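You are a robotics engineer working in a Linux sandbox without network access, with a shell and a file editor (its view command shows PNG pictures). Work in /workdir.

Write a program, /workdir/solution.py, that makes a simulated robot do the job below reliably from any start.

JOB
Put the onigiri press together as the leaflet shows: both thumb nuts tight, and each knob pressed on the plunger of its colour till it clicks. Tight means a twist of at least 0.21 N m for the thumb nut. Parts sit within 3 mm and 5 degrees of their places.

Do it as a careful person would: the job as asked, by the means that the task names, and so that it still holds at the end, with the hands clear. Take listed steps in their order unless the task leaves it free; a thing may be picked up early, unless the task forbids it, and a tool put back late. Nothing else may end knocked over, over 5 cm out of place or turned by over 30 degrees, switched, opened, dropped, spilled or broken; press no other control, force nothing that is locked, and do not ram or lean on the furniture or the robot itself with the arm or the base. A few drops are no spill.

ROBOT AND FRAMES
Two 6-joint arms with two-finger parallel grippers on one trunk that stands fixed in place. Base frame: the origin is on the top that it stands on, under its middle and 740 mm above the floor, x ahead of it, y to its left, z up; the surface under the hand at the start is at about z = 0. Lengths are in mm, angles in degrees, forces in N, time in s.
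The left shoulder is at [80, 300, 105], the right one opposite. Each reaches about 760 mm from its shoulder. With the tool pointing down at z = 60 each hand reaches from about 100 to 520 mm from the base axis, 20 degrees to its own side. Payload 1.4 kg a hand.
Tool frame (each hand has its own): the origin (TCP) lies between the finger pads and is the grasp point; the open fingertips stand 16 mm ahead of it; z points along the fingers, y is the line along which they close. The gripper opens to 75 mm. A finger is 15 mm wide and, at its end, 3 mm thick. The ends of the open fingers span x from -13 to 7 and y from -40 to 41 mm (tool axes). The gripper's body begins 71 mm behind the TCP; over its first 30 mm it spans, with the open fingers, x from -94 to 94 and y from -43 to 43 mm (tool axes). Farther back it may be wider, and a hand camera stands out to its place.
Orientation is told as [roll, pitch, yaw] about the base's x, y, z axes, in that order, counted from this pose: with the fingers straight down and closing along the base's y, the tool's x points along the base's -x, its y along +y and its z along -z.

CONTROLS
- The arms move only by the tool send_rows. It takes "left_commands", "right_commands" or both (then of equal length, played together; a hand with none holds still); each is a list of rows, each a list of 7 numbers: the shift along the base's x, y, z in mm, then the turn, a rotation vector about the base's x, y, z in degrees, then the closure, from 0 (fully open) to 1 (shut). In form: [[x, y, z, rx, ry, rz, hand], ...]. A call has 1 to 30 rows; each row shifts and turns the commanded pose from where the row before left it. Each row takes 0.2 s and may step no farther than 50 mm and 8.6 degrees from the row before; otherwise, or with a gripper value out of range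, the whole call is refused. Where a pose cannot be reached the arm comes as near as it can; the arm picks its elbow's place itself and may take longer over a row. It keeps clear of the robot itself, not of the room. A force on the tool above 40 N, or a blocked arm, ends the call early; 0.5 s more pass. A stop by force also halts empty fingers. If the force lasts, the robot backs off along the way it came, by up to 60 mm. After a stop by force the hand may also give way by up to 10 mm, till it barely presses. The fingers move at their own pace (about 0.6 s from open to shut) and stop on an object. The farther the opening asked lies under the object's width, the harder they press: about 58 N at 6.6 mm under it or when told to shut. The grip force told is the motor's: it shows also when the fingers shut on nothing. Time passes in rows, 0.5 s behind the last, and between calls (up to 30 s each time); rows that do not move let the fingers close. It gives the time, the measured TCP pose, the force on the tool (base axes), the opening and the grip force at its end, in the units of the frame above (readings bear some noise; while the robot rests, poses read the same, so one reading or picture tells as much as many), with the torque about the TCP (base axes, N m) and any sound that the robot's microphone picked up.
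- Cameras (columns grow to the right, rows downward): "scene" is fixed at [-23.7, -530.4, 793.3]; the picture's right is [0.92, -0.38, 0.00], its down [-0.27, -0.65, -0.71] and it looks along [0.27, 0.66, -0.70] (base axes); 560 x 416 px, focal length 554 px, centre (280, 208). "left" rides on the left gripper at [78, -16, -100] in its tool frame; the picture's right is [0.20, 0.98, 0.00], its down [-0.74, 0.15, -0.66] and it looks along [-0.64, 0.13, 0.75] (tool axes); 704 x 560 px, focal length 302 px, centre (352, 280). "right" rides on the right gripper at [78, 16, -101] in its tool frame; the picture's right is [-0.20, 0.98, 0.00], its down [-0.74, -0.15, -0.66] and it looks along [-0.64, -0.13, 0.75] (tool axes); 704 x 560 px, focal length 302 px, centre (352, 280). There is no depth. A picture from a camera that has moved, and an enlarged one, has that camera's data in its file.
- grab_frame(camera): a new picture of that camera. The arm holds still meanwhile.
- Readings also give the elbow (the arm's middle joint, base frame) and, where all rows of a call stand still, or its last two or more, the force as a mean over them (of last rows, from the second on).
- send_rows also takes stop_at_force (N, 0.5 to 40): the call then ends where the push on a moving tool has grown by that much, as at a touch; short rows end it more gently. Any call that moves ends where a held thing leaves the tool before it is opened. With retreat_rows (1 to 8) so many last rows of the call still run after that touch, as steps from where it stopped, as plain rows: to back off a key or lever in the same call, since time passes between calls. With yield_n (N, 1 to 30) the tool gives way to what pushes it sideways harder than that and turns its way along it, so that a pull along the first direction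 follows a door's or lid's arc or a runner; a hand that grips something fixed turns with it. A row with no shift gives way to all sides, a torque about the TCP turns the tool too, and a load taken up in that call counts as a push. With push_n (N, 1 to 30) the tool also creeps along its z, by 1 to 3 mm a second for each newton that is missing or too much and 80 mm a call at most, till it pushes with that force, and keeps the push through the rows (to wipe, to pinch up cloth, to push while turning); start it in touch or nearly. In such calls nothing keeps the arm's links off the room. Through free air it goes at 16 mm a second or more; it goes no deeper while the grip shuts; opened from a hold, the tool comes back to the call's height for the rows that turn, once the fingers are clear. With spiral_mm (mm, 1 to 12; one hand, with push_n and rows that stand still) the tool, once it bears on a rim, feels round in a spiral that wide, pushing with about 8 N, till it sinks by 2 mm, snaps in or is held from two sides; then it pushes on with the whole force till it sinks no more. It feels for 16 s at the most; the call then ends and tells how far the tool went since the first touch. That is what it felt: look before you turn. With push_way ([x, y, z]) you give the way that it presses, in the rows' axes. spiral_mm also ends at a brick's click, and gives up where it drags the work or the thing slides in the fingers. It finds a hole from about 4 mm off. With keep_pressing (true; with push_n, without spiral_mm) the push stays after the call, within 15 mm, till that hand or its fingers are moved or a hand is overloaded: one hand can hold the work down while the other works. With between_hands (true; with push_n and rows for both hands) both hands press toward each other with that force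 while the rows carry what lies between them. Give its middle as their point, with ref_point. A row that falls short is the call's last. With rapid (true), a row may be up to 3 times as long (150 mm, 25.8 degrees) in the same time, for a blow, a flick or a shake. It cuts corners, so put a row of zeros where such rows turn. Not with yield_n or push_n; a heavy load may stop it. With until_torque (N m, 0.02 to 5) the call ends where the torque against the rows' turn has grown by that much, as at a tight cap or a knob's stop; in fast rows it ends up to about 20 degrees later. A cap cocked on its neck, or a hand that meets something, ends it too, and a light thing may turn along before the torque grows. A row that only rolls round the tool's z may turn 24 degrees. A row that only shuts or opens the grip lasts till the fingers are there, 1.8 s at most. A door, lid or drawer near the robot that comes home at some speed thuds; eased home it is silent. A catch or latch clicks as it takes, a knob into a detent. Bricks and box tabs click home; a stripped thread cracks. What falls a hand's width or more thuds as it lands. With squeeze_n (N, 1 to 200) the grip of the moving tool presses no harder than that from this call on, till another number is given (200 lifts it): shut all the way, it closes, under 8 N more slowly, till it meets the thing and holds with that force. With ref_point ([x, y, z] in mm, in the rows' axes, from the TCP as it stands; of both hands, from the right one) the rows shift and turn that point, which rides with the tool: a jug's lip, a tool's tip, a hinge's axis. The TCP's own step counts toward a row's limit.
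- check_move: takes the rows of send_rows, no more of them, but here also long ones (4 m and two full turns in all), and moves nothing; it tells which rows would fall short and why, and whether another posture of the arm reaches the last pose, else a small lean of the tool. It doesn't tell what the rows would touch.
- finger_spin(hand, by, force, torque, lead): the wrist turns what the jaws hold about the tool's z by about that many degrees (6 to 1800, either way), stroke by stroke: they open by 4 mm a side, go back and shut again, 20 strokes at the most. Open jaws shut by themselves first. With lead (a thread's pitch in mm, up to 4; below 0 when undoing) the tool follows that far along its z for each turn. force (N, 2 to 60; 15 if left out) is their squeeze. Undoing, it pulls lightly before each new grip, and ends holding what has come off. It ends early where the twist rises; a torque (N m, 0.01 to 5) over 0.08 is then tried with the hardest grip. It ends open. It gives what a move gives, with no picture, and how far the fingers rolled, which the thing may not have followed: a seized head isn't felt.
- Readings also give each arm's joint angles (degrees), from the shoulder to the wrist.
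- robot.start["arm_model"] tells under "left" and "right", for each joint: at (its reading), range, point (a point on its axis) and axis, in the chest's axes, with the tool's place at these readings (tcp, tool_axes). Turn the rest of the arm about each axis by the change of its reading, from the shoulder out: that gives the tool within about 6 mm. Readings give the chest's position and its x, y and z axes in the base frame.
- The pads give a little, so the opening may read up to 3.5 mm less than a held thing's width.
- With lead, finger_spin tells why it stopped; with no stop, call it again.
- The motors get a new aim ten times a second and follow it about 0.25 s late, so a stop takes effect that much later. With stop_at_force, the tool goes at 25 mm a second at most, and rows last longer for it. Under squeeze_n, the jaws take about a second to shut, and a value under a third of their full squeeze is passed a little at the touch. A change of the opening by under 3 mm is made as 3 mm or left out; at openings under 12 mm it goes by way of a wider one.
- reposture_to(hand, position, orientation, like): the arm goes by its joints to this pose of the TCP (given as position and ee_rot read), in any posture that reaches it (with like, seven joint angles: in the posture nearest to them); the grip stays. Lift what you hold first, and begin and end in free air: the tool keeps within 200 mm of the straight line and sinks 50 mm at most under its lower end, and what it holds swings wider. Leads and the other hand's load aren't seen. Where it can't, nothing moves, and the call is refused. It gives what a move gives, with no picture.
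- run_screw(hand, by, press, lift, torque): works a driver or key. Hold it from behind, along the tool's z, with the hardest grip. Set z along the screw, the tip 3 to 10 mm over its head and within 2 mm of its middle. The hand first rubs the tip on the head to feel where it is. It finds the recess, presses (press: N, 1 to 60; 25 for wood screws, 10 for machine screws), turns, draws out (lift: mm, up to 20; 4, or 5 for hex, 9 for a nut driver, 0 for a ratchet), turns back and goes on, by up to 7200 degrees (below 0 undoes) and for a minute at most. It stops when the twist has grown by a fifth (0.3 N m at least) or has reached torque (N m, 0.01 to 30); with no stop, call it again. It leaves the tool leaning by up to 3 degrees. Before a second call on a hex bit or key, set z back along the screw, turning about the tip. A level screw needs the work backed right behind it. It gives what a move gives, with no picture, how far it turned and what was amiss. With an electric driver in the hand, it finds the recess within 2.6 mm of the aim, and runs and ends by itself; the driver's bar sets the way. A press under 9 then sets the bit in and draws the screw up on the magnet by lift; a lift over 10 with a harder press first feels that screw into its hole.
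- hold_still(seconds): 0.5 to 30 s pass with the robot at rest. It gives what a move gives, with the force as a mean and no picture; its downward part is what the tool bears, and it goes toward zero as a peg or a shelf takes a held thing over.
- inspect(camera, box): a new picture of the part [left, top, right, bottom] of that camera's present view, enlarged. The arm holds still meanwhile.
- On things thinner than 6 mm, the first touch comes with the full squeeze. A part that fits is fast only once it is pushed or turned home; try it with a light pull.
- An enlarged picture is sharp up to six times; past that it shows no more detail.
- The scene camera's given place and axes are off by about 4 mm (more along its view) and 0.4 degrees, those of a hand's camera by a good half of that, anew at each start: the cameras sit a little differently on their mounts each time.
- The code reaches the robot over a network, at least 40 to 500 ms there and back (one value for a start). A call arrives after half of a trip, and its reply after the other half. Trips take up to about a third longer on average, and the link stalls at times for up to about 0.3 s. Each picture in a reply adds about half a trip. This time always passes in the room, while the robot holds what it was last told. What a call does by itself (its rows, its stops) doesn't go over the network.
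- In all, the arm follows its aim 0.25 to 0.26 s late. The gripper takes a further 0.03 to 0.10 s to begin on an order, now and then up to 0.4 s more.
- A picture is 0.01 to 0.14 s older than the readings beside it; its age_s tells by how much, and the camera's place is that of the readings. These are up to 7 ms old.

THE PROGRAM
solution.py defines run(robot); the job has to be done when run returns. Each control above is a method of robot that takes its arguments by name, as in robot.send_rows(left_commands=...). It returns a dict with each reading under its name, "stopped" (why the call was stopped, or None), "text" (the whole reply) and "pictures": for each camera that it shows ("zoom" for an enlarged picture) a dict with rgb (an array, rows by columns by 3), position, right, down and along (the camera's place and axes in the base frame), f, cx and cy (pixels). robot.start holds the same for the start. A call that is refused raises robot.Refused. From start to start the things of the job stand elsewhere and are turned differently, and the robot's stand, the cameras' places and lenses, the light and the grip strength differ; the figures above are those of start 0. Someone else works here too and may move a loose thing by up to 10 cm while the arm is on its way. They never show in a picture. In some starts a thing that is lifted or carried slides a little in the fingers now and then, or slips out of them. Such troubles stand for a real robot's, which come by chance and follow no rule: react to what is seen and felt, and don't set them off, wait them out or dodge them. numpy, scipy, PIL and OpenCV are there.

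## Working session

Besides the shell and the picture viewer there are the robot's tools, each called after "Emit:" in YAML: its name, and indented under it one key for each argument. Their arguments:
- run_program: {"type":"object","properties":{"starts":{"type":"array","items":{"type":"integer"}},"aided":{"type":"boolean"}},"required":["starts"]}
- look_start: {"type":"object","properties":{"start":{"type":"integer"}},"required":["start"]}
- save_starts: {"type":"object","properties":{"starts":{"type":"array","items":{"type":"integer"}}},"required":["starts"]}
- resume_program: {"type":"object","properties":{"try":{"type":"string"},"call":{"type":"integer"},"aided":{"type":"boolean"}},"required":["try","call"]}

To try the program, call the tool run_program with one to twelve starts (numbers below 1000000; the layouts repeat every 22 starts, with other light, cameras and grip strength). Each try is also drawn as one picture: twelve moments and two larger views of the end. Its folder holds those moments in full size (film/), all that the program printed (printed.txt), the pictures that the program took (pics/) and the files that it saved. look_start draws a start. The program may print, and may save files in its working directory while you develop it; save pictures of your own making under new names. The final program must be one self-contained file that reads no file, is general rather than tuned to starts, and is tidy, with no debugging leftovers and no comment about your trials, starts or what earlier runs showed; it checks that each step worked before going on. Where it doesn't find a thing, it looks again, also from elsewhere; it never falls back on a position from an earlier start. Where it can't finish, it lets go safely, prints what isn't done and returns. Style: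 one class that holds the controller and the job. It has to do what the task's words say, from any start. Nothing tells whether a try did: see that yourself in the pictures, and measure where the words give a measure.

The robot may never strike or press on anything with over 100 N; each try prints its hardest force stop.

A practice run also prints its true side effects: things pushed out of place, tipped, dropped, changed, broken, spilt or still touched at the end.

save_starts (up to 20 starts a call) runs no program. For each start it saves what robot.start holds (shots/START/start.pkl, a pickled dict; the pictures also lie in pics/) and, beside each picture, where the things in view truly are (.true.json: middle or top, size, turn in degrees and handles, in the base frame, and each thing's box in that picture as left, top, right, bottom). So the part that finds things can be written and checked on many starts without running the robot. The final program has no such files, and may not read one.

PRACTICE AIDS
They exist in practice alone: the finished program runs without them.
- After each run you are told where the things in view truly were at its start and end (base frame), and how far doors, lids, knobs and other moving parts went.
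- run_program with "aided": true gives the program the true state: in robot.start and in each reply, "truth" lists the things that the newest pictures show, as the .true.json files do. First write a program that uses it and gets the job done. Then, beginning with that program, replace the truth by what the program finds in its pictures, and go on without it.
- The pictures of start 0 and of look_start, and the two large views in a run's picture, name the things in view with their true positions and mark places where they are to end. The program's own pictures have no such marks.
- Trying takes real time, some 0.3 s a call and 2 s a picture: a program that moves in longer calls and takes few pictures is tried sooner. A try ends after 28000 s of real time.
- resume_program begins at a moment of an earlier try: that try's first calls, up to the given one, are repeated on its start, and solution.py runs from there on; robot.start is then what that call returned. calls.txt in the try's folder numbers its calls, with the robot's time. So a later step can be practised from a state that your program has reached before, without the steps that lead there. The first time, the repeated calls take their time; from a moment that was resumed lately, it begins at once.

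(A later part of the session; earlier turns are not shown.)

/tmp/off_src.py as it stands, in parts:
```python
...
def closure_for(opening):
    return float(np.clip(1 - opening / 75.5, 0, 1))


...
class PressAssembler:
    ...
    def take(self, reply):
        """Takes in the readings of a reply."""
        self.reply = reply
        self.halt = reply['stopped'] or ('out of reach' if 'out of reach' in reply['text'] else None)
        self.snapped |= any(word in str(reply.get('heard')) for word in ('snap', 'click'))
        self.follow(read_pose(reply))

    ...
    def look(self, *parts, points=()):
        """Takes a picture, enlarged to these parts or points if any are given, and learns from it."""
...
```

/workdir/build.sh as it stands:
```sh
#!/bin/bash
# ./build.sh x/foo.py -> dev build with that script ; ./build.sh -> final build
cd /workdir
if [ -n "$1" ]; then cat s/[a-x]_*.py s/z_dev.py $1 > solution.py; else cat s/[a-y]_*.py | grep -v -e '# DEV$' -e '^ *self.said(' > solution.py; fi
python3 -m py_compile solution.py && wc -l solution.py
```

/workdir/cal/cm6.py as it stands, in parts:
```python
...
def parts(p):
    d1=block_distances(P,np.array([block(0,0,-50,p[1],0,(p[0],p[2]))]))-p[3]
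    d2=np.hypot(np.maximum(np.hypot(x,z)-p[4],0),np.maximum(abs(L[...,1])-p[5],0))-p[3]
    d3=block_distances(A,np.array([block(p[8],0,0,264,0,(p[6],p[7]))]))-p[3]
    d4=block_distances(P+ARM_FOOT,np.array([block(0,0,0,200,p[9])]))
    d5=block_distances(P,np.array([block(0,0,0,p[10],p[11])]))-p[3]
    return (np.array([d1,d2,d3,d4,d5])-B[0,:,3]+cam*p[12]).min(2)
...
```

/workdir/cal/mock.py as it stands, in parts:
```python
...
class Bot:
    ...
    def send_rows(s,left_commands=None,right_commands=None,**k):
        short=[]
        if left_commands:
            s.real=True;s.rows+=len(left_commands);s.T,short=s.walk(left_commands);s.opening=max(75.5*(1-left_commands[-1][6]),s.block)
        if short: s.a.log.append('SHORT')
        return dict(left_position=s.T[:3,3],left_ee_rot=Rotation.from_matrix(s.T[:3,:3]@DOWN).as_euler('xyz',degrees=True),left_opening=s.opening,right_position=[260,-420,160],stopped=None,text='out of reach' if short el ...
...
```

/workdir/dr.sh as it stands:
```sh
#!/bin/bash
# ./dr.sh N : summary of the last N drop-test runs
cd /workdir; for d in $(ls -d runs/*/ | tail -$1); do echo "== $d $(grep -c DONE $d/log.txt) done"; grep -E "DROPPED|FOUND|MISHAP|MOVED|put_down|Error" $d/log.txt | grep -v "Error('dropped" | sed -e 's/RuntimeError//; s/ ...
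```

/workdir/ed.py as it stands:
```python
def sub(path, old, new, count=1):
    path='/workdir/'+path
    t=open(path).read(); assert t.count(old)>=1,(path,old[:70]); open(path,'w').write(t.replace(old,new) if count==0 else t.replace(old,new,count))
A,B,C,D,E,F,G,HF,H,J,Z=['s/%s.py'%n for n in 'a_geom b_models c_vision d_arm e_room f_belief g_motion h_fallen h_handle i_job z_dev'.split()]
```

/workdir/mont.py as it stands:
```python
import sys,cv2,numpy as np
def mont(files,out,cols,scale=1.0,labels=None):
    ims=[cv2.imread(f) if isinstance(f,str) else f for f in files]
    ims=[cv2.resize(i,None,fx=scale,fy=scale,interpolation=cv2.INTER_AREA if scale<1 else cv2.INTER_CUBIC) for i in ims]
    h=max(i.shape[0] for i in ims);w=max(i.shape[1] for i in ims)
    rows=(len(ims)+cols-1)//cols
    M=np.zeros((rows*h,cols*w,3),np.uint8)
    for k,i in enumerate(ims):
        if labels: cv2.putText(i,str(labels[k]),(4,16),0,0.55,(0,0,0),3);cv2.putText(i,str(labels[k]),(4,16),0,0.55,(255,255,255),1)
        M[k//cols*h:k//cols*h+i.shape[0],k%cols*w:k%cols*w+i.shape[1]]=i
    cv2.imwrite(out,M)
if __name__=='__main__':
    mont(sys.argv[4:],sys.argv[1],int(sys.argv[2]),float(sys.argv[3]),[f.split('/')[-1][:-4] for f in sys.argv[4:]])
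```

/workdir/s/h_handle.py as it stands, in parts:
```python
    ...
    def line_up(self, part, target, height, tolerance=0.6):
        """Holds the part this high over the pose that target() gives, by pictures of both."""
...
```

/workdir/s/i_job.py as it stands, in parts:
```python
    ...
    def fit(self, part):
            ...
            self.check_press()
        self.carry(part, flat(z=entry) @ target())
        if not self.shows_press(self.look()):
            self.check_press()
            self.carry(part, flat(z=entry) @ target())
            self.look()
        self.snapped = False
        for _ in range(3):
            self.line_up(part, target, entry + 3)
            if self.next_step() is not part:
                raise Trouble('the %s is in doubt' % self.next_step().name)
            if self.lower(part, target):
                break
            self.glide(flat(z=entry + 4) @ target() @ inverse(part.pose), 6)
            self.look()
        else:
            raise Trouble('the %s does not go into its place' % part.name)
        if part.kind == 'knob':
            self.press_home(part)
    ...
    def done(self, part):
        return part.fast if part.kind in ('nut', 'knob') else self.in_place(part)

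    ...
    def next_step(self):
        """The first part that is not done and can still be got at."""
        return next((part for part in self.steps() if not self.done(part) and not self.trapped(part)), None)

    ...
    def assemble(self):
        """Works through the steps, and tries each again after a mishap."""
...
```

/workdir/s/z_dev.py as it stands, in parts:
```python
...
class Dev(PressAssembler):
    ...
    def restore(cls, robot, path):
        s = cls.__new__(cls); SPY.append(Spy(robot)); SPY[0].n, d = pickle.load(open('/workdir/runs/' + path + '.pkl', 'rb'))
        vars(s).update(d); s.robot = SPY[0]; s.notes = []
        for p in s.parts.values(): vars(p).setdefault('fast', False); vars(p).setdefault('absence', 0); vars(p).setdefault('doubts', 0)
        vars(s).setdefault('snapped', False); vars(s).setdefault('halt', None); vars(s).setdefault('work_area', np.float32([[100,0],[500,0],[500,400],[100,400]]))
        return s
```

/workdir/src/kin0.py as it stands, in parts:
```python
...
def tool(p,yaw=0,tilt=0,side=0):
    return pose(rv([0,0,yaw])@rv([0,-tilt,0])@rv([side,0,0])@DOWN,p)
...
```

```bash
cd /workdir; L=runs/065_start419/log.txt; grep -v -e " lag " $L | sed -E 's/(bas|moupla|guibar|pinkno|yelkno|grekno|firthunut|secthunut|hearin|heaplu)[~!]? q[0-9.]+ v[0-9.]+( s[0-9]+)?( c[0-9.]+)?;? ?//g' | cut -c1-210 | head -70
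```

```text
[259 t377]   look x2.8 0.4s tririn q0.59 v0.8 s8; triplu q0.68 v0.6; rourin! q0.11 v0.8
[259 t377] STEP round plunger
[259 t377] plan round plunger 15 36.0 0.35
[261 t380]   look x1.0 0.1s rouplu q0.83 v1.0
[263 t382]   look x3.1 0.1s rouplu q0.79 v1.0 s8
[266 t389] grip round plunger 10.6 12.0
[268 t391]   look x2.3 0.1s rouplu q0.77 v0.8
[268 t391] hold [ 0.26  0.39  0.29  0.39 -0.19  0.67]
[270 t395]   look x1.0 0.3s tririn q0.77 v0.6; triplu q0.71 v0.6; rourin! q0.18 v0.8; rouplu q0.78 v0.8
[272 t397]   look x1.0 0.3s tririn q0.77 v0.7; triplu q0.68 v0.6; rourin! q0.15 v0.6; rouplu q0.81 v0.8
[278 t404]   look x1.9 0.2s tririn q0.76 v0.4 s9; triplu q0.67 v0.6; rourin q0.70 v0.6; rouplu q0.79 v0.8
[278 t404] line_up round plunger 32.6 [-3.46 -8.06  3.11 -0.89  0.15  0.05] hand [  11.64    0.32   57.54  -64.38 -152.76    9.19]
[284 t410]   look x1.9 0.3s tririn q0.73 v0.4 s14; triplu q0.67 v0.6; rourin! q0.35 v0.6; rouplu q0.81 v0.8
[284 t410] line_up round plunger 32.6 [ 0.04 -4.6   3.08 -1.09  0.07 -0.07] hand [  11.7     0.25   57.4   -64.39 -152.6     9.21]
[290 t416]   look x1.9 0.3s tririn q0.74 v0.4; triplu q0.67 v0.5; rourin! q0.15 v0.6; rouplu q0.81 v0.7
[290 t416] line_up round plunger 32.6 [ 1.85 -2.39  3.01 -0.7  -0.34  0.02] hand [  11.72    0.17   57.32  -64.47 -152.52    9.16]
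[296 t423]   look x1.9 0.3s tririn q0.70 v0.4 s11; triplu q0.67 v0.5; rourin! q0.36 v0.6; rouplu q0.80 v0.8
[296 t423] line_up round plunger 32.6 [ 1.07 -4.12  2.09 -0.95 -0.17 -0.15] hand [  11.74    0.08   57.28  -64.37 -152.51    9.07]
[302 t429]   look x1.9 0.4s tririn q0.68 v0.4; triplu q0.73 v0.5; rourin! q0.22 v0.6; rouplu q0.81 v0.8
[302 t429] line_up round plunger 32.6 [ 0.21 -1.44  0.75 -0.57 -0.09 -0.06] hand [  11.75   -0.01   57.26  -64.27 -152.53    8.97]
[308 t435]   look x1.9 0.3s tririn q0.71 v0.4; triplu q0.71 v0.5; rourin! q0.18 v0.6; rouplu q0.80 v0.7
[308 t435] line_up round plunger 32.6 [ 0.62 -0.39  0.62  0.03 -0.11  0.03] hand [  11.74   -0.1    57.26  -64.21 -152.55    8.86]
[308 t435] Traceback (most recent call last):
  File "solution.py", line 2416, in run
    a.step(p)
    ~~~~~~^^^
  File "solution.py", line 2310, in step
    self.fit(part)
    ~~~~~~~~^^^^^^
  File "solution.py", line 2105, in fit
    raise Trouble('the %s is in doubt' % self.next_step().name)
RuntimeError: the round ring is in doubt
```

```bash
cd /workdir; python3 - <<'E'
from ed import *
sub(J, '''            self.line_up(part, target, entry + 3)
            if self.next_step() is not part:
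''', '''            if self.next_step() is part:
                self.line_up(part, target, entry + 3)
            if self.next_step() is not part:
''')
E
cat > x/r419.py <<'E'
class R(Dev):
    def finished(s, part):
        super().finished(part)
        if part.name == 'round plunger' and s.done(part): raise KeyboardInterrupt
def run(robot):
    a = R.restore(robot, '053_start419/triangle_plunger')
    a.closure = closure_for(23); a.take(a.robot.send_rows(left_commands=[[0, 0, 0, 0, 0, 0, a.closure]])); a.command = a.tool.reading
    a.look(a.parts['triangle plunger'], a.parts['triangle ring'])
    try: a.assemble()
    except KeyboardInterrupt: pass
E
./build.sh x/r419.py
```

```text
2418 solution.py
```

Emit:
resume_program:
  try: "052_start419"
  call: 263

```text
start 419: the program ran to its end; ended at 501 s after 90 calls; force stops 0; side effects: none; picture: runs/066_start419/film.png
truly, at the start (base frame, mm): onigiri press base middle [256.0, 129.0, 57.0], turned -94.0 degrees; mould plate middle [404.0, 135.0, 9.0], turned -88.0 degrees; heart ring middle [110.0, 169.0, 18.0], turned 117.0 degrees; heart plunger middle [163.0, -55.0, 45.0], turned 8.0 degrees; triangle ring middle [93.0, 37.0, 18.0], turned 11.0 degrees; triangle plunger middle [296.0, -105.0, 45.0], turned 114.0 degrees; round ring middle [429.0, -131.0, 18.0], turned 81.0 degrees; round plunger middle [398.0, -35.0, 45.0], turned 71.0 degrees; guide bar middle [489.0, 144.0, 6.0], turned 91.0 degrees; pink knob middle [282.0, 338.0, 15.0], turned 60.0 degrees; yellow knob middle [160.0, 252.0, 15.0], turned -112.0 degrees; green knob middle [170.0, 311.0, 15.0], turned 162.0 degrees; thumb nut middle [351.0, 325.0, 9.0], turned 0.0 degrees; thumb nut middle [454.0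, 333.0, 9.0], turned 32.0 degrees; upper bento tier middle [405.0, -265.0, 26.0], turned -87.0 degrees; green divider middle [270.0, -285.0, 25.0], turned -90.0 degrees
truly, at the end (base frame, mm): onigiri press base middle [256.0, 129.0, 57.0], turned -94.0 degrees; mould plate middle [257.0, 129.0, 29.0], turned -94.0 degrees; heart ring middle [261.0, 192.0, 49.0], turned -93.0 degrees; heart plunger middle [262.0, 193.0, 82.0], turned -94.0 degrees; triangle ring middle [254.0, 132.0, 49.0], turned 26.0 degrees; triangle plunger middle [253.0, 125.0, 82.0], turned 146.0 degrees; round ring middle [253.0, 66.0, 49.0], turned 78.0 degrees; round plunger middle [253.0, 66.0, 82.0], turned 64.0 degrees; guide bar middle [489.0, 144.0, 6.0], turned 91.0 degrees; pink knob middle [282.0, 338.0, 15.0], turned 60.0 degrees; yellow knob middle [160.0, 252.0, 15.0], turned -112.0 degrees; green knob middle [170.0, 311.0, 15.0], turned 162.0 degrees; thumb nut middle [454.0, 333.0, 9.0], turned 32.0 degrees; pink band middle [190.0, -440.0, 50.0], turned -90.0 degrees; bento box middle [320.0, -475.0, 23.0], turned -90.0 degrees; green divider middle [270.0, -325.0, 25.0], turned -90.0 degrees
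Trying again, as the round ring is in doubt.
```

```bash
cd /workdir; L=$(ls -d runs/*/ | tail -1)log.txt; grep -E "MISHAP|confirm|plan|put_down|DONE|lowered|spot|examined" $L | cut -c1-150 | head -30
```

```text
[259 t377] plan round plunger 15 36.0 0.35
[272 t397] MISHAP RuntimeError('the round ring is in doubt') | fit:2106 < step:2311 < assemble:2324
[285 t415] confirm round ring True [ 0.32  4.9   1.29 -5.06  0.48  0.02]
[285 t415] put_down round plunger [135.17  70.06   0.08   0.13  -0.19 -28.93] 0.23
[292 t426] lowered [-0.39  0.54 -0.27  0.08 -0.08 -0.26] [0.1, -0.2, 0.7] None
[295 t430] plan round ring 15 74.0 0.79
[316 t460] lowered [ 0.24 -0.21  0.5  -0.21 -0.19 -0.1 ] [-1.5, 1.5, 1.8] None
[319 t463] confirm round ring True [ 0.57 -0.1   0.34  0.35  0.19 -0.  ]
[319 t463] DONE round ring wall 109
[321 t466] plan round plunger 10 36.0 0.16
[344 t496] lowered [ 0.64 -0.27 -0.22  0.03 -0.03  0.16] [0.2, -0.6, 3.7] None
[347 t500] confirm round plunger True [ 0.46  0.11 -0.04 -0.14 -0.09 -0.  ]
[347 t500] DONE round plunger wall 150
```

```bash
cd /workdir; ./build.sh x/cock.py
```

```text
2440 solution.py
```

Emit:
run_program:
  starts: [530,533,536,539,542,545]
  aided: true

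```text
start 530: the program ran to its end; ended at 994 s after 815 calls; force stops 0; side effects: none; picture: runs/067_start530/film.png
truly, at the start (base frame, mm): onigiri press base middle [283.0, 172.0, 57.0], turned -90.0 degrees; mould plate middle [395.0, 146.0, 9.0], turned -84.0 degrees; heart ring middle [94.0, -11.0, 18.0], turned 75.0 degrees; heart plunger middle [323.0, -74.0, 45.0], turned -158.0 degrees; triangle ring middle [152.0, 191.0, 18.0], turned 71.0 degrees; triangle plunger middle [169.0, 66.0, 45.0], turned -72.0 degrees; round ring middle [223.0, -79.0, 18.0], turned -136.0 degrees; round plunger middle [373.0, -2.0, 45.0], turned -19.0 degrees; guide bar middle [473.0, 80.0, 6.0], turned -91.0 degrees; pink knob middle [378.0, 398.0, 15.0], turned 65.0 degrees; yellow knob middle [227.0, 375.0, 15.0], turned 119.0 degrees; green knob middle [194.0, 280.0, 15.0], turned 102.0 degrees; thumb nut middle [474.0, 397.0, 9.0], turned 18.0 degrees; thumb nut middle [413.0, 333.0, 9.0], turned -44.0 degrees; upper bento tier middle [405.0, -215.0, 26.0], turned -87.0 degrees; green divider middle [270.0, -275.0, 25.0], turned -90.0 degrees
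truly, at the end (base frame, mm): onigiri press base middle [283.0, 172.0, 57.0], turned -90.0 degrees; mould plate middle [284.0, 171.0, 29.0], turned -90.0 degrees; heart ring middle [283.0, 234.0, 49.0], turned -89.0 degrees; heart plunger middle [283.0, 234.0, 82.0], turned -89.0 degrees; triangle ring middle [282.0, 174.0, 49.0], turned 31.0 degrees; triangle plunger middle [289.0, 171.0, 82.0], turned -89.0 degrees; round ring middle [284.0, 108.0, 49.0], turned -137.0 degrees; round plunger middle [285.0, 107.0, 82.0], turned -75.0 degrees; guide bar middle [283.0, 172.0, 97.0], turned -90.0 degrees; pink knob middle [283.0, 234.0, 128.0], turned 41.0 degrees; yellow knob middle [285.0, 171.0, 128.0], turned 46.0 degrees; green knob middle [285.0, 107.0, 128.0], turned -138.0 degrees; thumb nut middle [284.0, 56.0, 111.0], turned -67.0 degrees; thumb nut middle [282.0, 288.0, 111.0], turned -110.0 degrees; pink band middle [190.0, -390.0, 50.0], turned -90.0 degrees; bento box middle [320.0, -425.0, 23.0], turned -90.0 degrees
END [] cpu 120

start 533: the program ran to its end; ended at 6246 s after 2468 calls; force stops 0; side effects: none; picture: runs/067_start533/film.png
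truly, at the start (base frame, mm): onigiri press base middle [364.0, 183.0, 57.0], turned -90.0 degrees; mould plate middle [465.0, 170.0, 9.0], turned -88.0 degrees; heart ring middle [187.0, 376.0, 18.0], turned 123.0 degrees; heart plunger middle [105.0, 135.0, 45.0], turned 74.0 degrees; triangle ring middle [101.0, 58.0, 18.0], turned 153.0 degrees; triangle plunger middle [253.0, 5.0, 45.0], turned -172.0 degrees; round ring middle [212.0, 185.0, 18.0], turned -95.0 degrees; round plunger middle [186.0, -77.0, 45.0], turned -74.0 degrees; guide bar middle [534.0, 145.0, 6.0], turned -89.0 degrees; pink knob middle [266.0, 109.0, 15.0], turned 69.0 degrees; yellow knob middle [375.0, 359.0, 15.0], turned -156.0 degrees; green knob middle [229.0, 274.0, 15.0], turned 94.0 degrees; thumb nut middle [509.0, 396.0, 9.0], turned -7.0 degrees; thumb nut middle [519.0, 315.0, 9.0], turned 105.0 degrees; green divider middle [320.0, -275.0, 25.0], turned -90.0 degrees; green divider middle [320.0, -235.0, 25.0], turned -90.0 degrees
truly, at the end (base frame, mm): onigiri press base middle [364.0, 183.0, 57.0], turned -90.0 degrees; mould plate middle [364.0, 183.0, 29.0], turned -90.0 degrees; heart ring middle [364.0, 246.0, 49.0], turned -89.0 degrees; heart plunger middle [363.0, 245.0, 82.0], turned -89.0 degrees; triangle ring middle [369.0, 183.0, 49.0], turned -90.0 degrees; triangle plunger middle [368.0, 182.0, 82.0], turned -89.0 degrees; round ring middle [365.0, 121.0, 49.0], turned 160.0 degrees; round plunger middle [364.0, 121.0, 82.0], turned -33.0 degrees; guide bar middle [364.0, 183.0, 97.0], turned -90.0 degrees; pink knob middle [266.0, 109.0, 15.0], turned 69.0 degrees; yellow knob middle [375.0, 359.0, 15.0], turned -156.0 degrees; green knob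 middle [229.0, 274.0, 15.0], turned 94.0 degrees; thumb nut middle [509.0, 396.0, 9.0], turned -7.0 degrees; thumb nut middle [519.0, 315.0, 9.0], turned 105.0 degrees; pink band middle [240.0, -390.0, 50.0], turned -90.0 degrees; bento box middle [370.0, -425.0, 23.0], turned -90.0 degrees
Trying again, as the guide bar is not to be found.
Trying again, as the round plunger is not to be found.
Trying again, as the round plunger is not to be found.
Trying again, as the round plunger is not to be found.
Trying again, as the heart plunger is not to be found.
Trying again, as the heart plunger is not to be found.
Trying again, as the heart plunger is not to be found.
Trying again, as the heart plunger is not to be found.
Trying again, as the round ring is not to be found.
Trying again, as the round ring is not to be found.
Trying again, as the round ring is not to be found.
Trying again, as the round ring is not to be found.
Trying again, as the triangle plunger is not to be found.
Trying again, as the triangle ring is not to be found.
Trying again, as the heart ring is not to be found.
Trying again, as the base is not to be found.
Trying again, as the base is not to be found.
Trying again, as the base is not to be found.
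Trying again, as the mould plate is not to be found.
Trying again, as the mould plate is not to be found.
END ['mould plate', 'heart ring', 'triangle ring', 'round ring', 'heart plunger', 'triangle plunger', 'round plunger', 'guide bar', 'first thumb nut', 'second thumb nut', 'pink knob', 'yellow knob', 'green knob'] cpu 2724

start 536: the program ran to its end; ended at 1062 s after 897 calls; force stops 0; side effects: none; picture: runs/067_start536/film.png
truly, at the start (base frame, mm): onigiri press base middle [357.0, 134.0, 57.0], turned -91.0 degrees; mould plate middle [457.0, 142.0, 9.0], turned -89.0 degrees; heart ring middle [251.0, 294.0, 18.0], turned -176.0 degrees; heart plunger middle [446.0, -40.0, 45.0], turned 6.0 degrees; triangle ring middle [160.0, 286.0, 18.0], turned 168.0 degrees; triangle plunger middle [280.0, -75.0, 45.0], turned 101.0 degrees; round ring middle [159.0, -95.0, 18.0], turned -132.0 degrees; round plunger middle [130.0, 89.0, 45.0], turned -65.0 degrees; guide bar middle [527.0, 91.0, 6.0], turned -87.0 degrees; pink knob middle [229.0, 97.0, 15.0], turned 28.0 degrees; yellow knob middle [250.0, 21.0, 15.0], turned -48.0 degrees; green knob middle [391.0, 360.0, 15.0], turned -5.0 degrees; thumb nut middle [112.0, 192.0, 9.0], turned 39.0 degrees; thumb nut middle [337.0, 324.0, 9.0], turned 133.0 degrees; green divider middle [320.0, -285.0, 25.0], turned -90.0 degrees; upper bento tier middle [455.0, -265.0, 26.0], turned -87.0 degrees
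truly, at the end (base frame, mm): onigiri press base middle [357.0, 134.0, 57.0], turned -91.0 degrees; mould plate middle [357.0, 134.0, 29.0], turned -90.0 degrees; heart ring middle [358.0, 197.0, 49.0], turned -89.0 degrees; heart plunger middle [358.0, 197.0, 82.0], turned -90.0 degrees; triangle ring middle [355.0, 137.0, 49.0], turned 30.0 degrees; triangle plunger middle [356.0, 129.0, 82.0], turned 150.0 degrees; round ring middle [358.0, 71.0, 49.0], turned -101.0 degrees; round plunger middle [358.0, 70.0, 82.0], turned -32.0 degrees; guide bar middle [358.0, 133.0, 97.0], turned -91.0 degrees; pink knob middle [358.0, 197.0, 128.0], turned 56.0 degrees; yellow knob middle [358.0, 133.0, 128.0], turned -17.0 degrees; green knob middle [358.0, 70.0, 128.0], turned -51.0 degrees; thumb nut middle [356.0, 18.0, 111.0], turned -114.0 degrees; thumb nut middle [358.0, 250.0, 111.0], turned 24.0 degrees; pink band middle [240.0, -440.0, 50.0], turned -90.0 degrees; green divider middle [320.0, -325.0, 25.0], turned -90.0 degrees
END [] cpu 108

start 539: the program ran to its end; ended at 1047 s after 824 calls; force stops 0; side effects: none; picture: runs/067_start539/film.png
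truly, at the start (base frame, mm): onigiri press base middle [360.0, 513.0, 57.0], turned -89.0 degrees; mould plate middle [467.0, 475.0, 9.0], turned -88.0 degrees; heart ring middle [233.0, 554.0, 18.0], turned -172.0 degrees; heart plunger middle [280.0, 212.0, 45.0], turned -177.0 degrees; triangle ring middle [158.0, 382.0, 18.0], turned -144.0 degrees; triangle plunger middle [197.0, 291.0, 45.0], turned -38.0 degrees; round ring middle [372.0, 227.0, 18.0], turned -85.0 degrees; round plunger middle [449.0, 293.0, 45.0], turned -163.0 degrees; guide bar middle [540.0, 470.0, 6.0], turned -91.0 degrees; pink knob middle [198.0, 637.0, 15.0], turned 158.0 degrees; yellow knob middle [248.0, 446.0, 15.0], turned -29.0 degrees; green knob middle [505.0, 641.0, 15.0], turned 178.0 degrees; thumb nut middle [60.0, 514.0, 9.0], turned -156.0 degrees; thumb nut middle [361.0, 696.0, 9.0], turned 90.0 degrees; bento box middle [370.0, -125.0, 23.0], turned -90.0 degrees; bento lid middle [500.0, -125.0, 20.0], turned -92.0 degrees
truly, at the end (base frame, mm): onigiri press base middle [360.0, 513.0, 57.0], turned -89.0 degrees; mould plate middle [361.0, 513.0, 29.0], turned -89.0 degrees; heart ring middle [359.0, 577.0, 49.0], turned -89.0 degrees; heart plunger middle [359.0, 577.0, 82.0], turned -88.0 degrees; triangle ring middle [359.0, 510.0, 49.0], turned 151.0 degrees; triangle plunger middle [365.0, 515.0, 82.0], turned -89.0 degrees; round ring middle [362.0, 451.0, 49.0], turned 8.0 degrees; round plunger middle [363.0, 452.0, 82.0], turned -135.0 degrees; guide bar middle [360.0, 514.0, 97.0], turned -89.0 degrees; pink knob middle [360.0, 577.0, 128.0], turned 132.0 degrees; yellow knob middle [361.0, 514.0, 128.0], turned -51.0 degrees; green knob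 middle [363.0, 452.0, 128.0], turned 153.0 degrees; thumb nut middle [363.0, 397.0, 111.0], turned 115.0 degrees; thumb nut middle [357.0, 629.0, 111.0], turned 72.0 degrees; bento box middle [370.0, -125.0, 23.0], turned -90.0 degrees; bento lid middle [500.0, -125.0, 20.0], turned -92.0 degrees
END [] cpu 120

start 542: the program ran to its end; ended at 973 s after 764 calls; force stops 0; side effects: none; picture: runs/067_start542/film.png
truly, at the start (base frame, mm): onigiri press base middle [336.0, 186.0, 57.0], turned -85.0 degrees; mould plate middle [450.0, 195.0, 9.0], turned 92.0 degrees; heart ring middle [230.0, 202.0, 18.0], turned -55.0 degrees; heart plunger middle [261.0, -68.0, 45.0], turned 14.0 degrees; triangle ring middle [200.0, 300.0, 18.0], turned -2.0 degrees; triangle plunger middle [104.0, 95.0, 45.0], turned -60.0 degrees; round ring middle [214.0, 69.0, 18.0], turned 46.0 degrees; round plunger middle [327.0, -91.0, 45.0], turned 92.0 degrees; guide bar middle [527.0, 54.0, 6.0], turned -87.0 degrees; pink knob middle [245.0, 398.0, 15.0], turned -24.0 degrees; yellow knob middle [117.0, 223.0, 15.0], turned 12.0 degrees; green knob middle [354.0, 404.0, 15.0], turned -78.0 degrees; thumb nut middle [525.0, 341.0, 9.0], turned -110.0 degrees; thumb nut middle [461.0, 400.0, 9.0], turned -83.0 degrees; green divider middle [320.0, -275.0, 25.0], turned -90.0 degrees; green divider middle [320.0, -235.0, 25.0], turned -90.0 degrees
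truly, at the end (base frame, mm): onigiri press base middle [335.0, 186.0, 57.0], turned -85.0 degrees; mould plate middle [335.0, 186.0, 29.0], turned -85.0 degrees; heart ring middle [329.0, 249.0, 49.0], turned -85.0 degrees; heart plunger middle [329.0, 249.0, 82.0], turned -85.0 degrees; triangle ring middle [333.0, 190.0, 49.0], turned 34.0 degrees; triangle plunger middle [340.0, 187.0, 82.0], turned -85.0 degrees; round ring middle [341.0, 124.0, 49.0], turned 51.0 degrees; round plunger middle [341.0, 124.0, 82.0], turned 112.0 degrees; guide bar middle [335.0, 186.0, 97.0], turned -85.0 degrees; pink knob middle [329.0, 249.0, 128.0], turned -77.0 degrees; yellow knob middle [336.0, 187.0, 128.0], turned -133.0 degrees; green knob middle [341.0, 124.0, 128.0], turned -138.0 degrees; thumb nut middle [326.0, 302.0, 111.0], turned -152.0 degrees; thumb nut middle [345.0, 70.0, 111.0], turned 162.0 degrees; pink band middle [240.0, -390.0, 50.0], turned -90.0 degrees; bento box middle [370.0, -425.0, 23.0], turned -90.0 degrees
END [] cpu 95

start 545: the program ran to its end; ended at 1251 s after 790 calls; force stops 0; side effects: none; picture: runs/067_start545/film.png
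truly, at the start (base frame, mm): onigiri press base middle [356.0, 252.0, 57.0], turned -92.0 degrees; mould plate middle [475.0, 213.0, 9.0], turned -92.0 degrees; heart plunger middle [323.0, 43.0, 45.0], turned 148.0 degrees; triangle ring middle [151.0, -31.0, 18.0], turned 62.0 degrees; triangle plunger middle [234.0, 291.0, 45.0], turned -167.0 degrees; round ring middle [209.0, 103.0, 18.0], turned 155.0 degrees; round plunger middle [489.0, 9.0, 45.0], turned 3.0 degrees; guide bar middle [540.0, 220.0, 6.0], turned -91.0 degrees; pink knob middle [260.0, 372.0, 15.0], turned -93.0 degrees; yellow knob middle [167.0, 306.0, 15.0], turned 55.0 degrees; green knob middle [536.0, 443.0, 15.0], turned 172.0 degrees; thumb nut middle [461.0, 367.0, 9.0], turned -148.0 degrees; thumb nut middle [274.0, 454.0, 9.0], turned 17.0 degrees; bento box middle [370.0, -375.0, 23.0], turned -90.0 degrees; green divider middle [320.0, -225.0, 25.0], turned -90.0 degrees; green divider middle [320.0, -185.0, 25.0], turned -90.0 degrees
truly, at the end (base frame, mm): onigiri press base middle [356.0, 252.0, 57.0], turned -92.0 degrees; mould plate middle [355.0, 252.0, 29.0], turned -93.0 degrees; heart ring middle [357.0, 314.0, 49.0], turned -93.0 degrees; heart plunger middle [357.0, 315.0, 82.0], turned -92.0 degrees; triangle ring middle [354.0, 255.0, 49.0], turned 26.0 degrees; triangle plunger middle [353.0, 249.0, 82.0], turned 146.0 degrees; round ring middle [352.0, 189.0, 49.0], turned -66.0 degrees; round plunger middle [353.0, 189.0, 82.0], turned 20.0 degrees; guide bar middle [356.0, 253.0, 97.0], turned -92.0 degrees; pink knob middle [358.0, 315.0, 128.0], turned -166.0 degrees; yellow knob middle [355.0, 252.0, 128.0], turned -111.0 degrees; green knob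 middle [353.0, 189.0, 128.0], turned 139.0 degrees; thumb nut middle [360.0, 368.0, 111.0], turned 155.0 degrees; thumb nut middle [351.0, 136.0, 111.0], turned -70.0 degrees; pink band middle [240.0, -340.0, 50.0], turned -90.0 degrees; bento box middle [370.0, -375.0, 23.0], turned -90.0 degrees
END [] cpu 107
```

```bash
cd /workdir; ./dr.sh 6 120 22
```

```text
== runs/067_start530/ 13 done
[71 t105] DROPPED off by heart ring [-1.72 9. ]
[82 t116] FOUND regain heart ring [ -9.46 0.51 6.08 2.66 -12.19 -0.34]
[184 t217] DROPPED off by round ring [-9.37 3.3 ]
[193 t226] FOUND regain round ring [-10.69 2.53 3.22 -3.47 -9.7 -0.29]
[312 t357] DROPPED off by round plunger [-5.48 -5.22]
[321 t368] NOTFOUND regain round plunger [ 0.17 -0.4 0.01 -0. -0. -0. ]
[324 t372] NOTFOUND regain round plunger [ 0.15 -0.51 0.01 -0. -0. -0. ]
[327 t375] NOTFOUND regain round plunger [ 0.19 -0.59 0. 0. 0. -0. ]
[346 t402] FOUND round plunger
[396 t453] DROPPED off by guide bar [-4.09 -6.33]
[407 t463] NOTFOUND regain guide bar [-0. 0. -0. 0. 0. 0.]
[413 t470] NOTFOUND regain guide bar [-0. -0. -0. 0. 0. 0.]
[432 t501] FOUND guide bar
== runs/067_start533/ 16 done
[133 t180] DROPPED off by heart ring [-8.01 4.28]
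[249 t316] DROPPED off by round ring [6.63 6.12]
[259 t327] FOUND regain round ring [ 3.71 -6.52 3.55 7.78 4.58 -0.31]
[389 t517] DROPPED off by guide bar [-5.12 -1.99]
[398 t530] FOUND regain guide bar [ 1.31 -12.62 7.26 -8.64 -0.35 0.25]
[406 t542] NOTFOUND regain round plunger [ 0.75 -0.61 0.03 0.02 0.03 -0. ]
[528 t840] NOTFOUND guide bar
[528 t840] MISHAP ('the guide bar is not to be found') 
[636 t1119] NOTFOUND round plunger
[636 t1119] MISHAP ('the round plunger is not to be found') 
[716 t1326] NOTFOUND round plunger
[716 t1326] MISHAP ('the round plunger is not to be found') 
[831 t1602] NOTFOUND round plunger
[831 t1602] MISHAP ('the round plunger is not to be found') 
[837 t1610] NOTFOUND regain triangle ring [-0.31 -0.28 0.04 0.09 -0.1 -0.54]
[843 t1621] NOTFOUND regain heart plunger [ 0.9 -0.08 1.53 2.79 -0.09 0.6 ]
[849 t1634] NOTFOUND regain heart plunger [ 0.89 -0.07 1.53 2.79 -0.09 0.6 ]
[945 t1851] NOTFOUND heart plunger
[945 t1851] MISHAP ('the heart plunger is not to be found') 
[951 t1859] NOTFOUND regain heart ring [-0.36 -0.06 -0.13 -0.35 0.1 -0.08]
[1037 t2075] NOTFOUND heart plunger
[1037 t2075] MISHAP ('the heart plunger is not to be found') 
== runs/067_start536/ 13 done
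[104 t121] DROPPED off by heart ring [-1.46 -7.85]
[116 t133] FOUND regain heart ring [ 8.79 -1.43 5.05 2.48 11.56 0.58]
[196 t213] DROPPED off by triangle ring [-2.59 4.88]
[219 t241] DROPPED off by round ring [ 0.63 -8.63]
[229 t251] FOUND regain round ring [ 3.05 -7.94 3.45 8.51 3.47 -0.26]
[292 t325] DROPPED off by heart plunger [-7.55 6.18]
[302 t335] NOTFOUND regain heart plunger [-0.06 -0.11 0. 0.01 -0. -0.02]
[305 t339] NOTFOUND regain heart plunger [-0.08 -0.12 0.01 0. -0. -0.02]
[308 t343] NOTFOUND regain heart plunger [-0.14 -0.16 0.01 0. -0. -0.03]
[321 t368] FOUND heart plunger
[336 t384] put_down heart plunger [ 247.07 249.09 8.69 0.27 25.42 -118.42] 21.06
== runs/067_start539/ 13 done
[52 t91] DROPPED off by mould plate [0.75 6.01]
[126 t184] DROPPED off by heart ring [4.05 0.45]
[217 t277] DROPPED off by heart plunger [-0.24 9.8 ]
[226 t287] NOTFOUND regain heart plunger [ 0.09 -0.26 0.01 0.02 -0. 0.01]
[229 t291] NOTFOUND regain heart plunger [ 0.11 -0.31 0.02 -0.04 0.01 -0.01]
[232 t295] NOTFOUND regain heart plunger [ 0.14 -0.39 -0.05 -0.03 0. -0.02]
[249 t324] FOUND heart plunger
[353 t449] DROPPED off by guide bar [ 7.82 -2.09]
[363 t460] NOTFOUND regain guide bar [-0. 0. 0. 0. -0. -0.]
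[366 t464] NOTFOUND regain guide bar [ 0. 0. 0. 0. -0. -0.]
[369 t467] NOTFOUND regain guide bar [-0. -0. 0. 0. -0. -0.]
[382 t501] FOUND guide bar
== runs/067_start542/ 13 done
[51 t79] DROPPED off by mould plate [3.11 3.37]
[60 t89] FOUND regain mould plate [ -2.06 5.57 7.7 -15.73 -0.19 -0.01]
[131 t166] DROPPED off by heart ring [7.15 3.25]
[144 t177] FOUND regain heart ring [-4.81 6.31 4.5 -4.6 -6.16 -2.29]
[215 t251] DROPPED off by triangle ring [-3.67 -1.07]
[357 t413] DROPPED off by guide bar [ 3.74 -7.98]
[366 t424] NOTFOUND regain guide bar [ 0. 0. -0. -0. -0. 0.]
[391 t470] FOUND guide bar
== runs/067_start545/ 14 done
[73 t120] DROPPED off by heart ring [-1.29 7.86]
[86 t134] FOUND regain heart ring [ -7.62 -3.3 5.83 5.37 -13.3 0.78]
[176 t264] DROPPED off by round ring [-4.88 8.57]
[186 t277] FOUND regain round ring [10.62 -0.76 3.87 1.27 9.59 -0.11]
[328 t485] DROPPED off by guide bar [-2.3 -4.69]
[339 t500] FOUND regain guide bar [ 1.64 -2.33 16.31 -33.51 -0.36 0.22]
[349 t513] NOTFOUND regain heart plunger [ 0.42 0.83 0.13 -0. 0.06 0.28]
[352 t518] NOTFOUND regain heart plunger [ 0.41 0.83 0.13 -0. 0.06 0.28]
[355 t522] NOTFOUND regain heart plunger [ 0.41 0.82 0.13 -0.01 0.06 0.28]
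[366 t541] put_down guide bar [209.99 85.03 0.72 0.32 -0.19 119.84] 0.31
[386 t591] FOUND heart plunger
```

```bash
cd /workdir; cp final_v1.py solution.py; L=runs/067_start533/log.txt; awk -F'[][ ]' '$2>=385 && $2<=425' $L | grep -v -e " lag " | sed -E 's/(pinkno|yelkno|grekno|firthunut|secthunut)[~!]? q[0-9.]+ v[0-9.]+( s[0-9]+)?( c[0-9.]+)?;? ?//g' | cut -c1-250 | head -50
```

```text
[385 t514]   look x1.0 0.2s bas~ q0.47 v0.3; tririn q0.94 v0.3; guibar q0.95 v0.3
[389 t517]   look x1.4 0.2s bas! q0.39 v0.3; tririn q0.76 v0.3; guibar q0.92 v0.3
[389 t517] line_up guide bar 40 [-0.37  0.24  0.06  0.18  0.23  0.05] hand [  0.82  -0.14  19.48 178.37   0.19 -23.42]
[389 t517] DROPPED off by guide bar [-5.12 -1.99]
[392 t522]    < send_rows stopped in row 9 (left hand): the force on the tool changed by as much as was asked; the commanded pose now lies on the row's line, as far along as the tool got 
[392 t522] lowered [ 0.57 -0.58 24.25 -0.59 -0.03  0.05] [-1.5, 0.1, -0.5] stopped in row 9 (left hand): the force on the tool changed by as much as was asked; the commanded pose now lies on the row's line, as far along as the tool got
[395 t525]   look x1.6 0.3s bas q0.73 v0.6; guibar! q0.37 v0.9; tririn! q0.35 v0.4 c0.0; triplu! q0.07 v0.3 c0.0; rourin! q0.51 v0.3 c0.3
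[397 t530]   look x1.9 0.5s bas q0.56 v0.5; moupla q0.85 v0.4; guibar! q0.21 v0.9; hearin q0.89 v0.5; heaplu! q0.41 v0.4; tririn q0.87 v0.6; triplu! q0.40 v0.5; rourin q0.83 v0.6; rouplu! q0.30 v0.4; 
[398 t530]   look x2.0 0.5s bas q0.51 v0.6; moupla q0.86 v0.4; guibar q0.57 v0.9; hearin q0.79 v0.7; heaplu q0.68 v0.5; tririn q0.79 v0.8; triplu q0.66 v0.5; rourin q0.75 v0.8; rouplu! q0.26 v0.5; 
[398 t530] FOUND regain guide bar [  1.31 -12.62   7.26  -8.64  -0.35   0.25]
[400 t534]   look x2.0 0.5s bas~ q0.50 v0.5; moupla q0.76 v0.4; guibar! q0.37 v0.9; hearin q0.68 v0.7; heaplu! q0.41 v0.5; tririn q0.62 v0.7; triplu! q0.41 v0.5; rourin q0.74 v0.6; rouplu! q0.09 v0.5 c0.6; 
[402 t538]   look x1.3 0.5s bas! q0.42 v0.4; guibar! q0.07 v0.9; hearin~ q0.49 v0.5; heaplu! q0.32 v0.5 c0.4; tririn! q0.30 v0.6 c0.6; triplu! q0.33 v0.6 c0.5; rourin q0.53 v0.6; rouplu! q0.10 v0.4 c0.3; 
[402 t538] confirm guide bar True [  1.29 -12.6    7.26  -8.65  -0.35   0.25]
[403 t538]   look x3.3 0.3s guibar! q0.06 v0.3; tririn~ q0.50 v0.3 c0.6; triplu! q0.37 v0.4 c0.5; rourin q0.51 v0.6; rouplu! q0.10 v0.4 c0.4
[405 t542]   look x3.3 0.4s guibar! q0.06 v0.4 c0.5; tririn! q0.29 v0.3 c0.4; rourin! q0.39 v0.6 c0.6; rouplu! q0.13 v0.4 c0.2
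[406 t542]   look x3.3 0.4s guibar! q0.06 v0.5 c0.5; triplu! q0.26 v0.5 c0.2; rourin! q0.38 v0.6 c0.6; rouplu! q0.13 v0.4 c0.2
[406 t542] NOTFOUND regain round plunger [ 0.75 -0.61  0.03  0.02  0.03 -0.  ]
[408 t546]   look x3.3 0.2s bas! q0.14 v0.3; rourin! q0.42 v0.3 c0.6
[409 t546]   look x3.3 0.2s bas! q0.14 v0.3; rourin! q0.42 v0.3 c0.6
[409 t546] NOTFOUND regain round plunger [ 0.75 -0.61  0.03  0.02  0.03 -0.  ]
[411 t550]   look x3.3 0.2s 
[412 t550]   look x3.3 0.1s 
[412 t550] NOTFOUND regain round plunger [ 0.75 -0.61  0.03  0.02  0.03 -0.  ]
[412 t550] confirm round plunger False [ 0.75 -0.61  0.03  0.02  0.03 -0.  ]
[416 t556]   look x1.0 0.3s bas q0.64 v0.7; moupla q0.80 v0.4; guibar q0.63 v0.9; hearin q0.77 v0.7; heaplu q0.62 v0.5; tririn q0.80 v0.7; triplu q0.56 v0.5; rourin q0.87 v0.7; rouplu! q0.10 v0.5; yelkno? q0.71 v1.0; yelkno? q0.71 v1.0
[416 t556] plan guide bar 10 56.0 1.37
[419 t560]   look x1.0 0.3s bas q0.53 v0.6; moupla q0.68 v0.3; guibar! q0.38 v0.9; tririn q0.69 v0.7; triplu~ q0.50 v0.5; rourin q0.72 v0.7
[421 t562]   look x1.5 0.3s bas q0.66 v0.4; guibar! q0.08 v0.9; tririn! q0.29 v0.5 c0.0; triplu! q0.17 v0.4 c0.1; rourin! q0.36 v0.3 c0.1
[422 t562]   look x1.0 0.3s bas q0.52 v0.4; guibar! q0.08 v0.9; tririn! q0.33 v0.5 c0.0; triplu! q0.23 v0.4 c0.1; rourin! q0.33 v0.3 c0.1
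[424 t568]   look x1.0 0.8s bas! q0.32 v0.8; moupla q0.62 v0.4 c0.6; hearin! q0.34 v0.8 c0.4; heaplu! q0.17 v0.7 c0.2; tririn! q0.43 v0.8 c0.5; triplu! q0.24 v0.5 c0.3; rourin~ q0.55 v0.7 c0.4; 
[424 t568] spot guide bar [389. 136.   6.] 0.38
```

```bash
cd /workdir; R=runs/067_start533; ls $R | grep -E "fit0(39|40|41|42)" | tr '\n' ' '; python3 mont.py /tmp/m.png 4 0.56 $R/fit0395.jpg $R/fit0397.jpg $R/fit0398.jpg $R/fit0400.jpg $R/fit0402.jpg $R/fit0416.jpg $R/fit0421.jpg $R/fit0424.jpg;  L=$R/log.txt; awk -F'[][ ]' '$2>425' $L | grep -E "spot|examined|MISHAP|FOUND|confirm|plan|put_down|DONE" | cut -c1-110 | awk '!/spot/ || ++n<12' | head -50
```

```text
fit0395.jpg fit0397.jpg fit0398.jpg fit0400.jpg fit0402.jpg fit0403.jpg fit0405.jpg fit0406.jpg fit0408.jpg fit0409.jpg fit0411.jpg fit0412.jpg fit0416.jpg fit0419.jpg fit0421.jpg fit0422.jpg fit0424.jpg fit0426.jpg fit0428.jpg [426 t574] spot guide bar [ 317. -143.    6.] 0.89
[432 t592] examined guide bar [ 302.17 -136.59  132.67  -75.14   73.16   66.78] 96.47 0.16
[434 t601] spot guide bar [398. 136.   6.] 0.44
[438 t607] spot guide bar [398. 136.   6.] 0.55
[446 t621] examined guide bar [258.5  -59.03 102.13  42.86  33.53 -64.19] 51.36 0.46
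[450 t633] spot guide bar [380. 181.  42.] 0.55
[460 t649] examined guide bar [331.88 -56.78 126.4  -75.58 101.96  33.17] 123.53 -0.03
[462 t658] spot guide bar [427.36 100.46   5.5 ] 1
[468 t670] examined guide bar [386.13  21.05 129.83 -27.91  79.24  27.51] 82.99 0.09
[470 t678] spot guide bar [407. 433.  33.] 0.86
[476 t690] examined guide bar [559.31 345.63 140.23  60.58   6.81 160.71] 41.44 -0.03
[478 t697] spot guide bar [299. 469.   6.] 0.7
[484 t711] examined guide bar [455.05 452.11 -12.49   4.01  -2.38   0.91] 4.66 0.28
[486 t722] spot guide bar [578. 172.  60.] 0.8
[492 t738] examined guide bar [ 556.05  353.33  136.6   -13.52  -91.61 -106.72] 76.39 0.38
[494 t747] spot guide bar [362.  55.  87.] 0.76
[500 t763] examined guide bar [334.81 314.78  41.2    0.02 -22.42 -66.23] 21.18 -0.03
[502 t772] spot guide bar [317. -98.  96.] 0.9
[512 t788] examined guide bar [307.29 447.43   0.     0.     0.     0.78] 0.0 -0.03
[514 t798] spot guide bar [353.  91.   6.] 0.49
[524 t823] examined guide bar [ 351.78  128.81  133.35  100.86 -108.32   54.28] 134.16 0.35
[528 t840] NOTFOUND guide bar
[528 t840] MISHAP RuntimeError('the guide bar is not to be found') | find:1508 < pick:1806 < step:2306 < assem
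[538 t862] examined round plunger [ 676.42  196.96  131.8  -165.21   46.22    0.95] 171.53 0.07
[546 t884] examined round plunger [600.32 134.56  33.42 -24.8  -22.33  51.25] 32.23 0.07
[554 t907] examined round plunger [ 268.64 -277.31   27.9   -81.07   47.06  -87.16] 82.33 0.05
[566 t941] examined round plunger [ 272.34 -255.62   30.78   78.56   72.6    44.79] 102.9 0.29
[574 t960] examined round plunger [ 349.93 -162.19   17.6   -76.05  -64.59   75.49] 90.1 0.23
[586 t982] examined round plunger [ 266.29 -272.75   33.88   46.26   78.64   49.86] 87.48 0.15
[594 t1009] examined round plunger [ 353.98 -282.97   20.25    5.01  -86.7    -9.17] 86.72 0.18
[602 t1034] examined round plunger [ 269.79 -258.64   26.43   23.09   89.64   19.72] 91.95 0.17
[610 t1056] examined round plunger [ 274.9  -289.34   16.35  -14.39   78.51   -4.94] 79.78 0.2
[620 t1085] examined round plunger [ 318.76 -402.02   48.    -44.94   53.53  -38.53] 68.36 -0.03
[636 t1119] examined round plunger [ 395.07 -345.55  109.48  -62.68  -80.13   -1.68] 101.72 -0.03
[636 t1119] NOTFOUND round plunger
[636 t1119] MISHAP RuntimeError('the round plunger is not to be found') | find:1508 < pick:1806 < fit:2082 < s
[648 t1145] examined round plunger [ 654.58   14.68   98.01   -0.2  -109.78  -34.91] 107.14 -0.03
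[656 t1164] examined round plunger [600.4  140.88  29.01   2.04 -22.19  54.7 ] 21.44 0.1
[668 t1194] examined round plunger [ 273.88 -277.97   27.32   67.5    67.34   73.23] 86.88 0.2
[676 t1218] examined round plunger [ 262.47 -260.48   57.26   36.14   85.16   34.16] 90.68 0.39
[684 t1239] examined round plunger [ 269.81 -286.31   20.61  112.13   20.81  129.37] 82.57 0.21
[692 t1261] examined round plunger [ 271.23 -236.1    30.56 -123.19   10.67 -122.5 ] 90.38 0.28
[702 t1295] examined round plunger [ 354.07 -235.29   36.52   26.08  -85.43  -29.52] 88.03 0.2
[716 t1326] NOTFOUND round plunger
[716 t1326] MISHAP RuntimeError('the round plunger is not to be found') | find:1508 < pick:1806 < fit:2082 < s
[734 t1356] examined round plunger [605.09 143.25  25.21 -35.32  -9.69 113.84] 30.69 0.09
[746 t1379] examined round plunger [ 346.29 -231.54   57.23   49.54 -110.86  -23.28] 119.93 0.02
[754 t1400] examined round plunger [ 272.2  -289.71   16.28  -92.99   -6.86 -130.82] 69.8 0.08
[762 t1426] examined round plunger [ 337.78 -291.56   13.75  -15.98  -51.47 -100.76] 46.67 0.19
[775 t1457] examined round plunger [ 349.48 -239.24   21.19   44.04  -82.31  -43.39] 90.37 0.24
```

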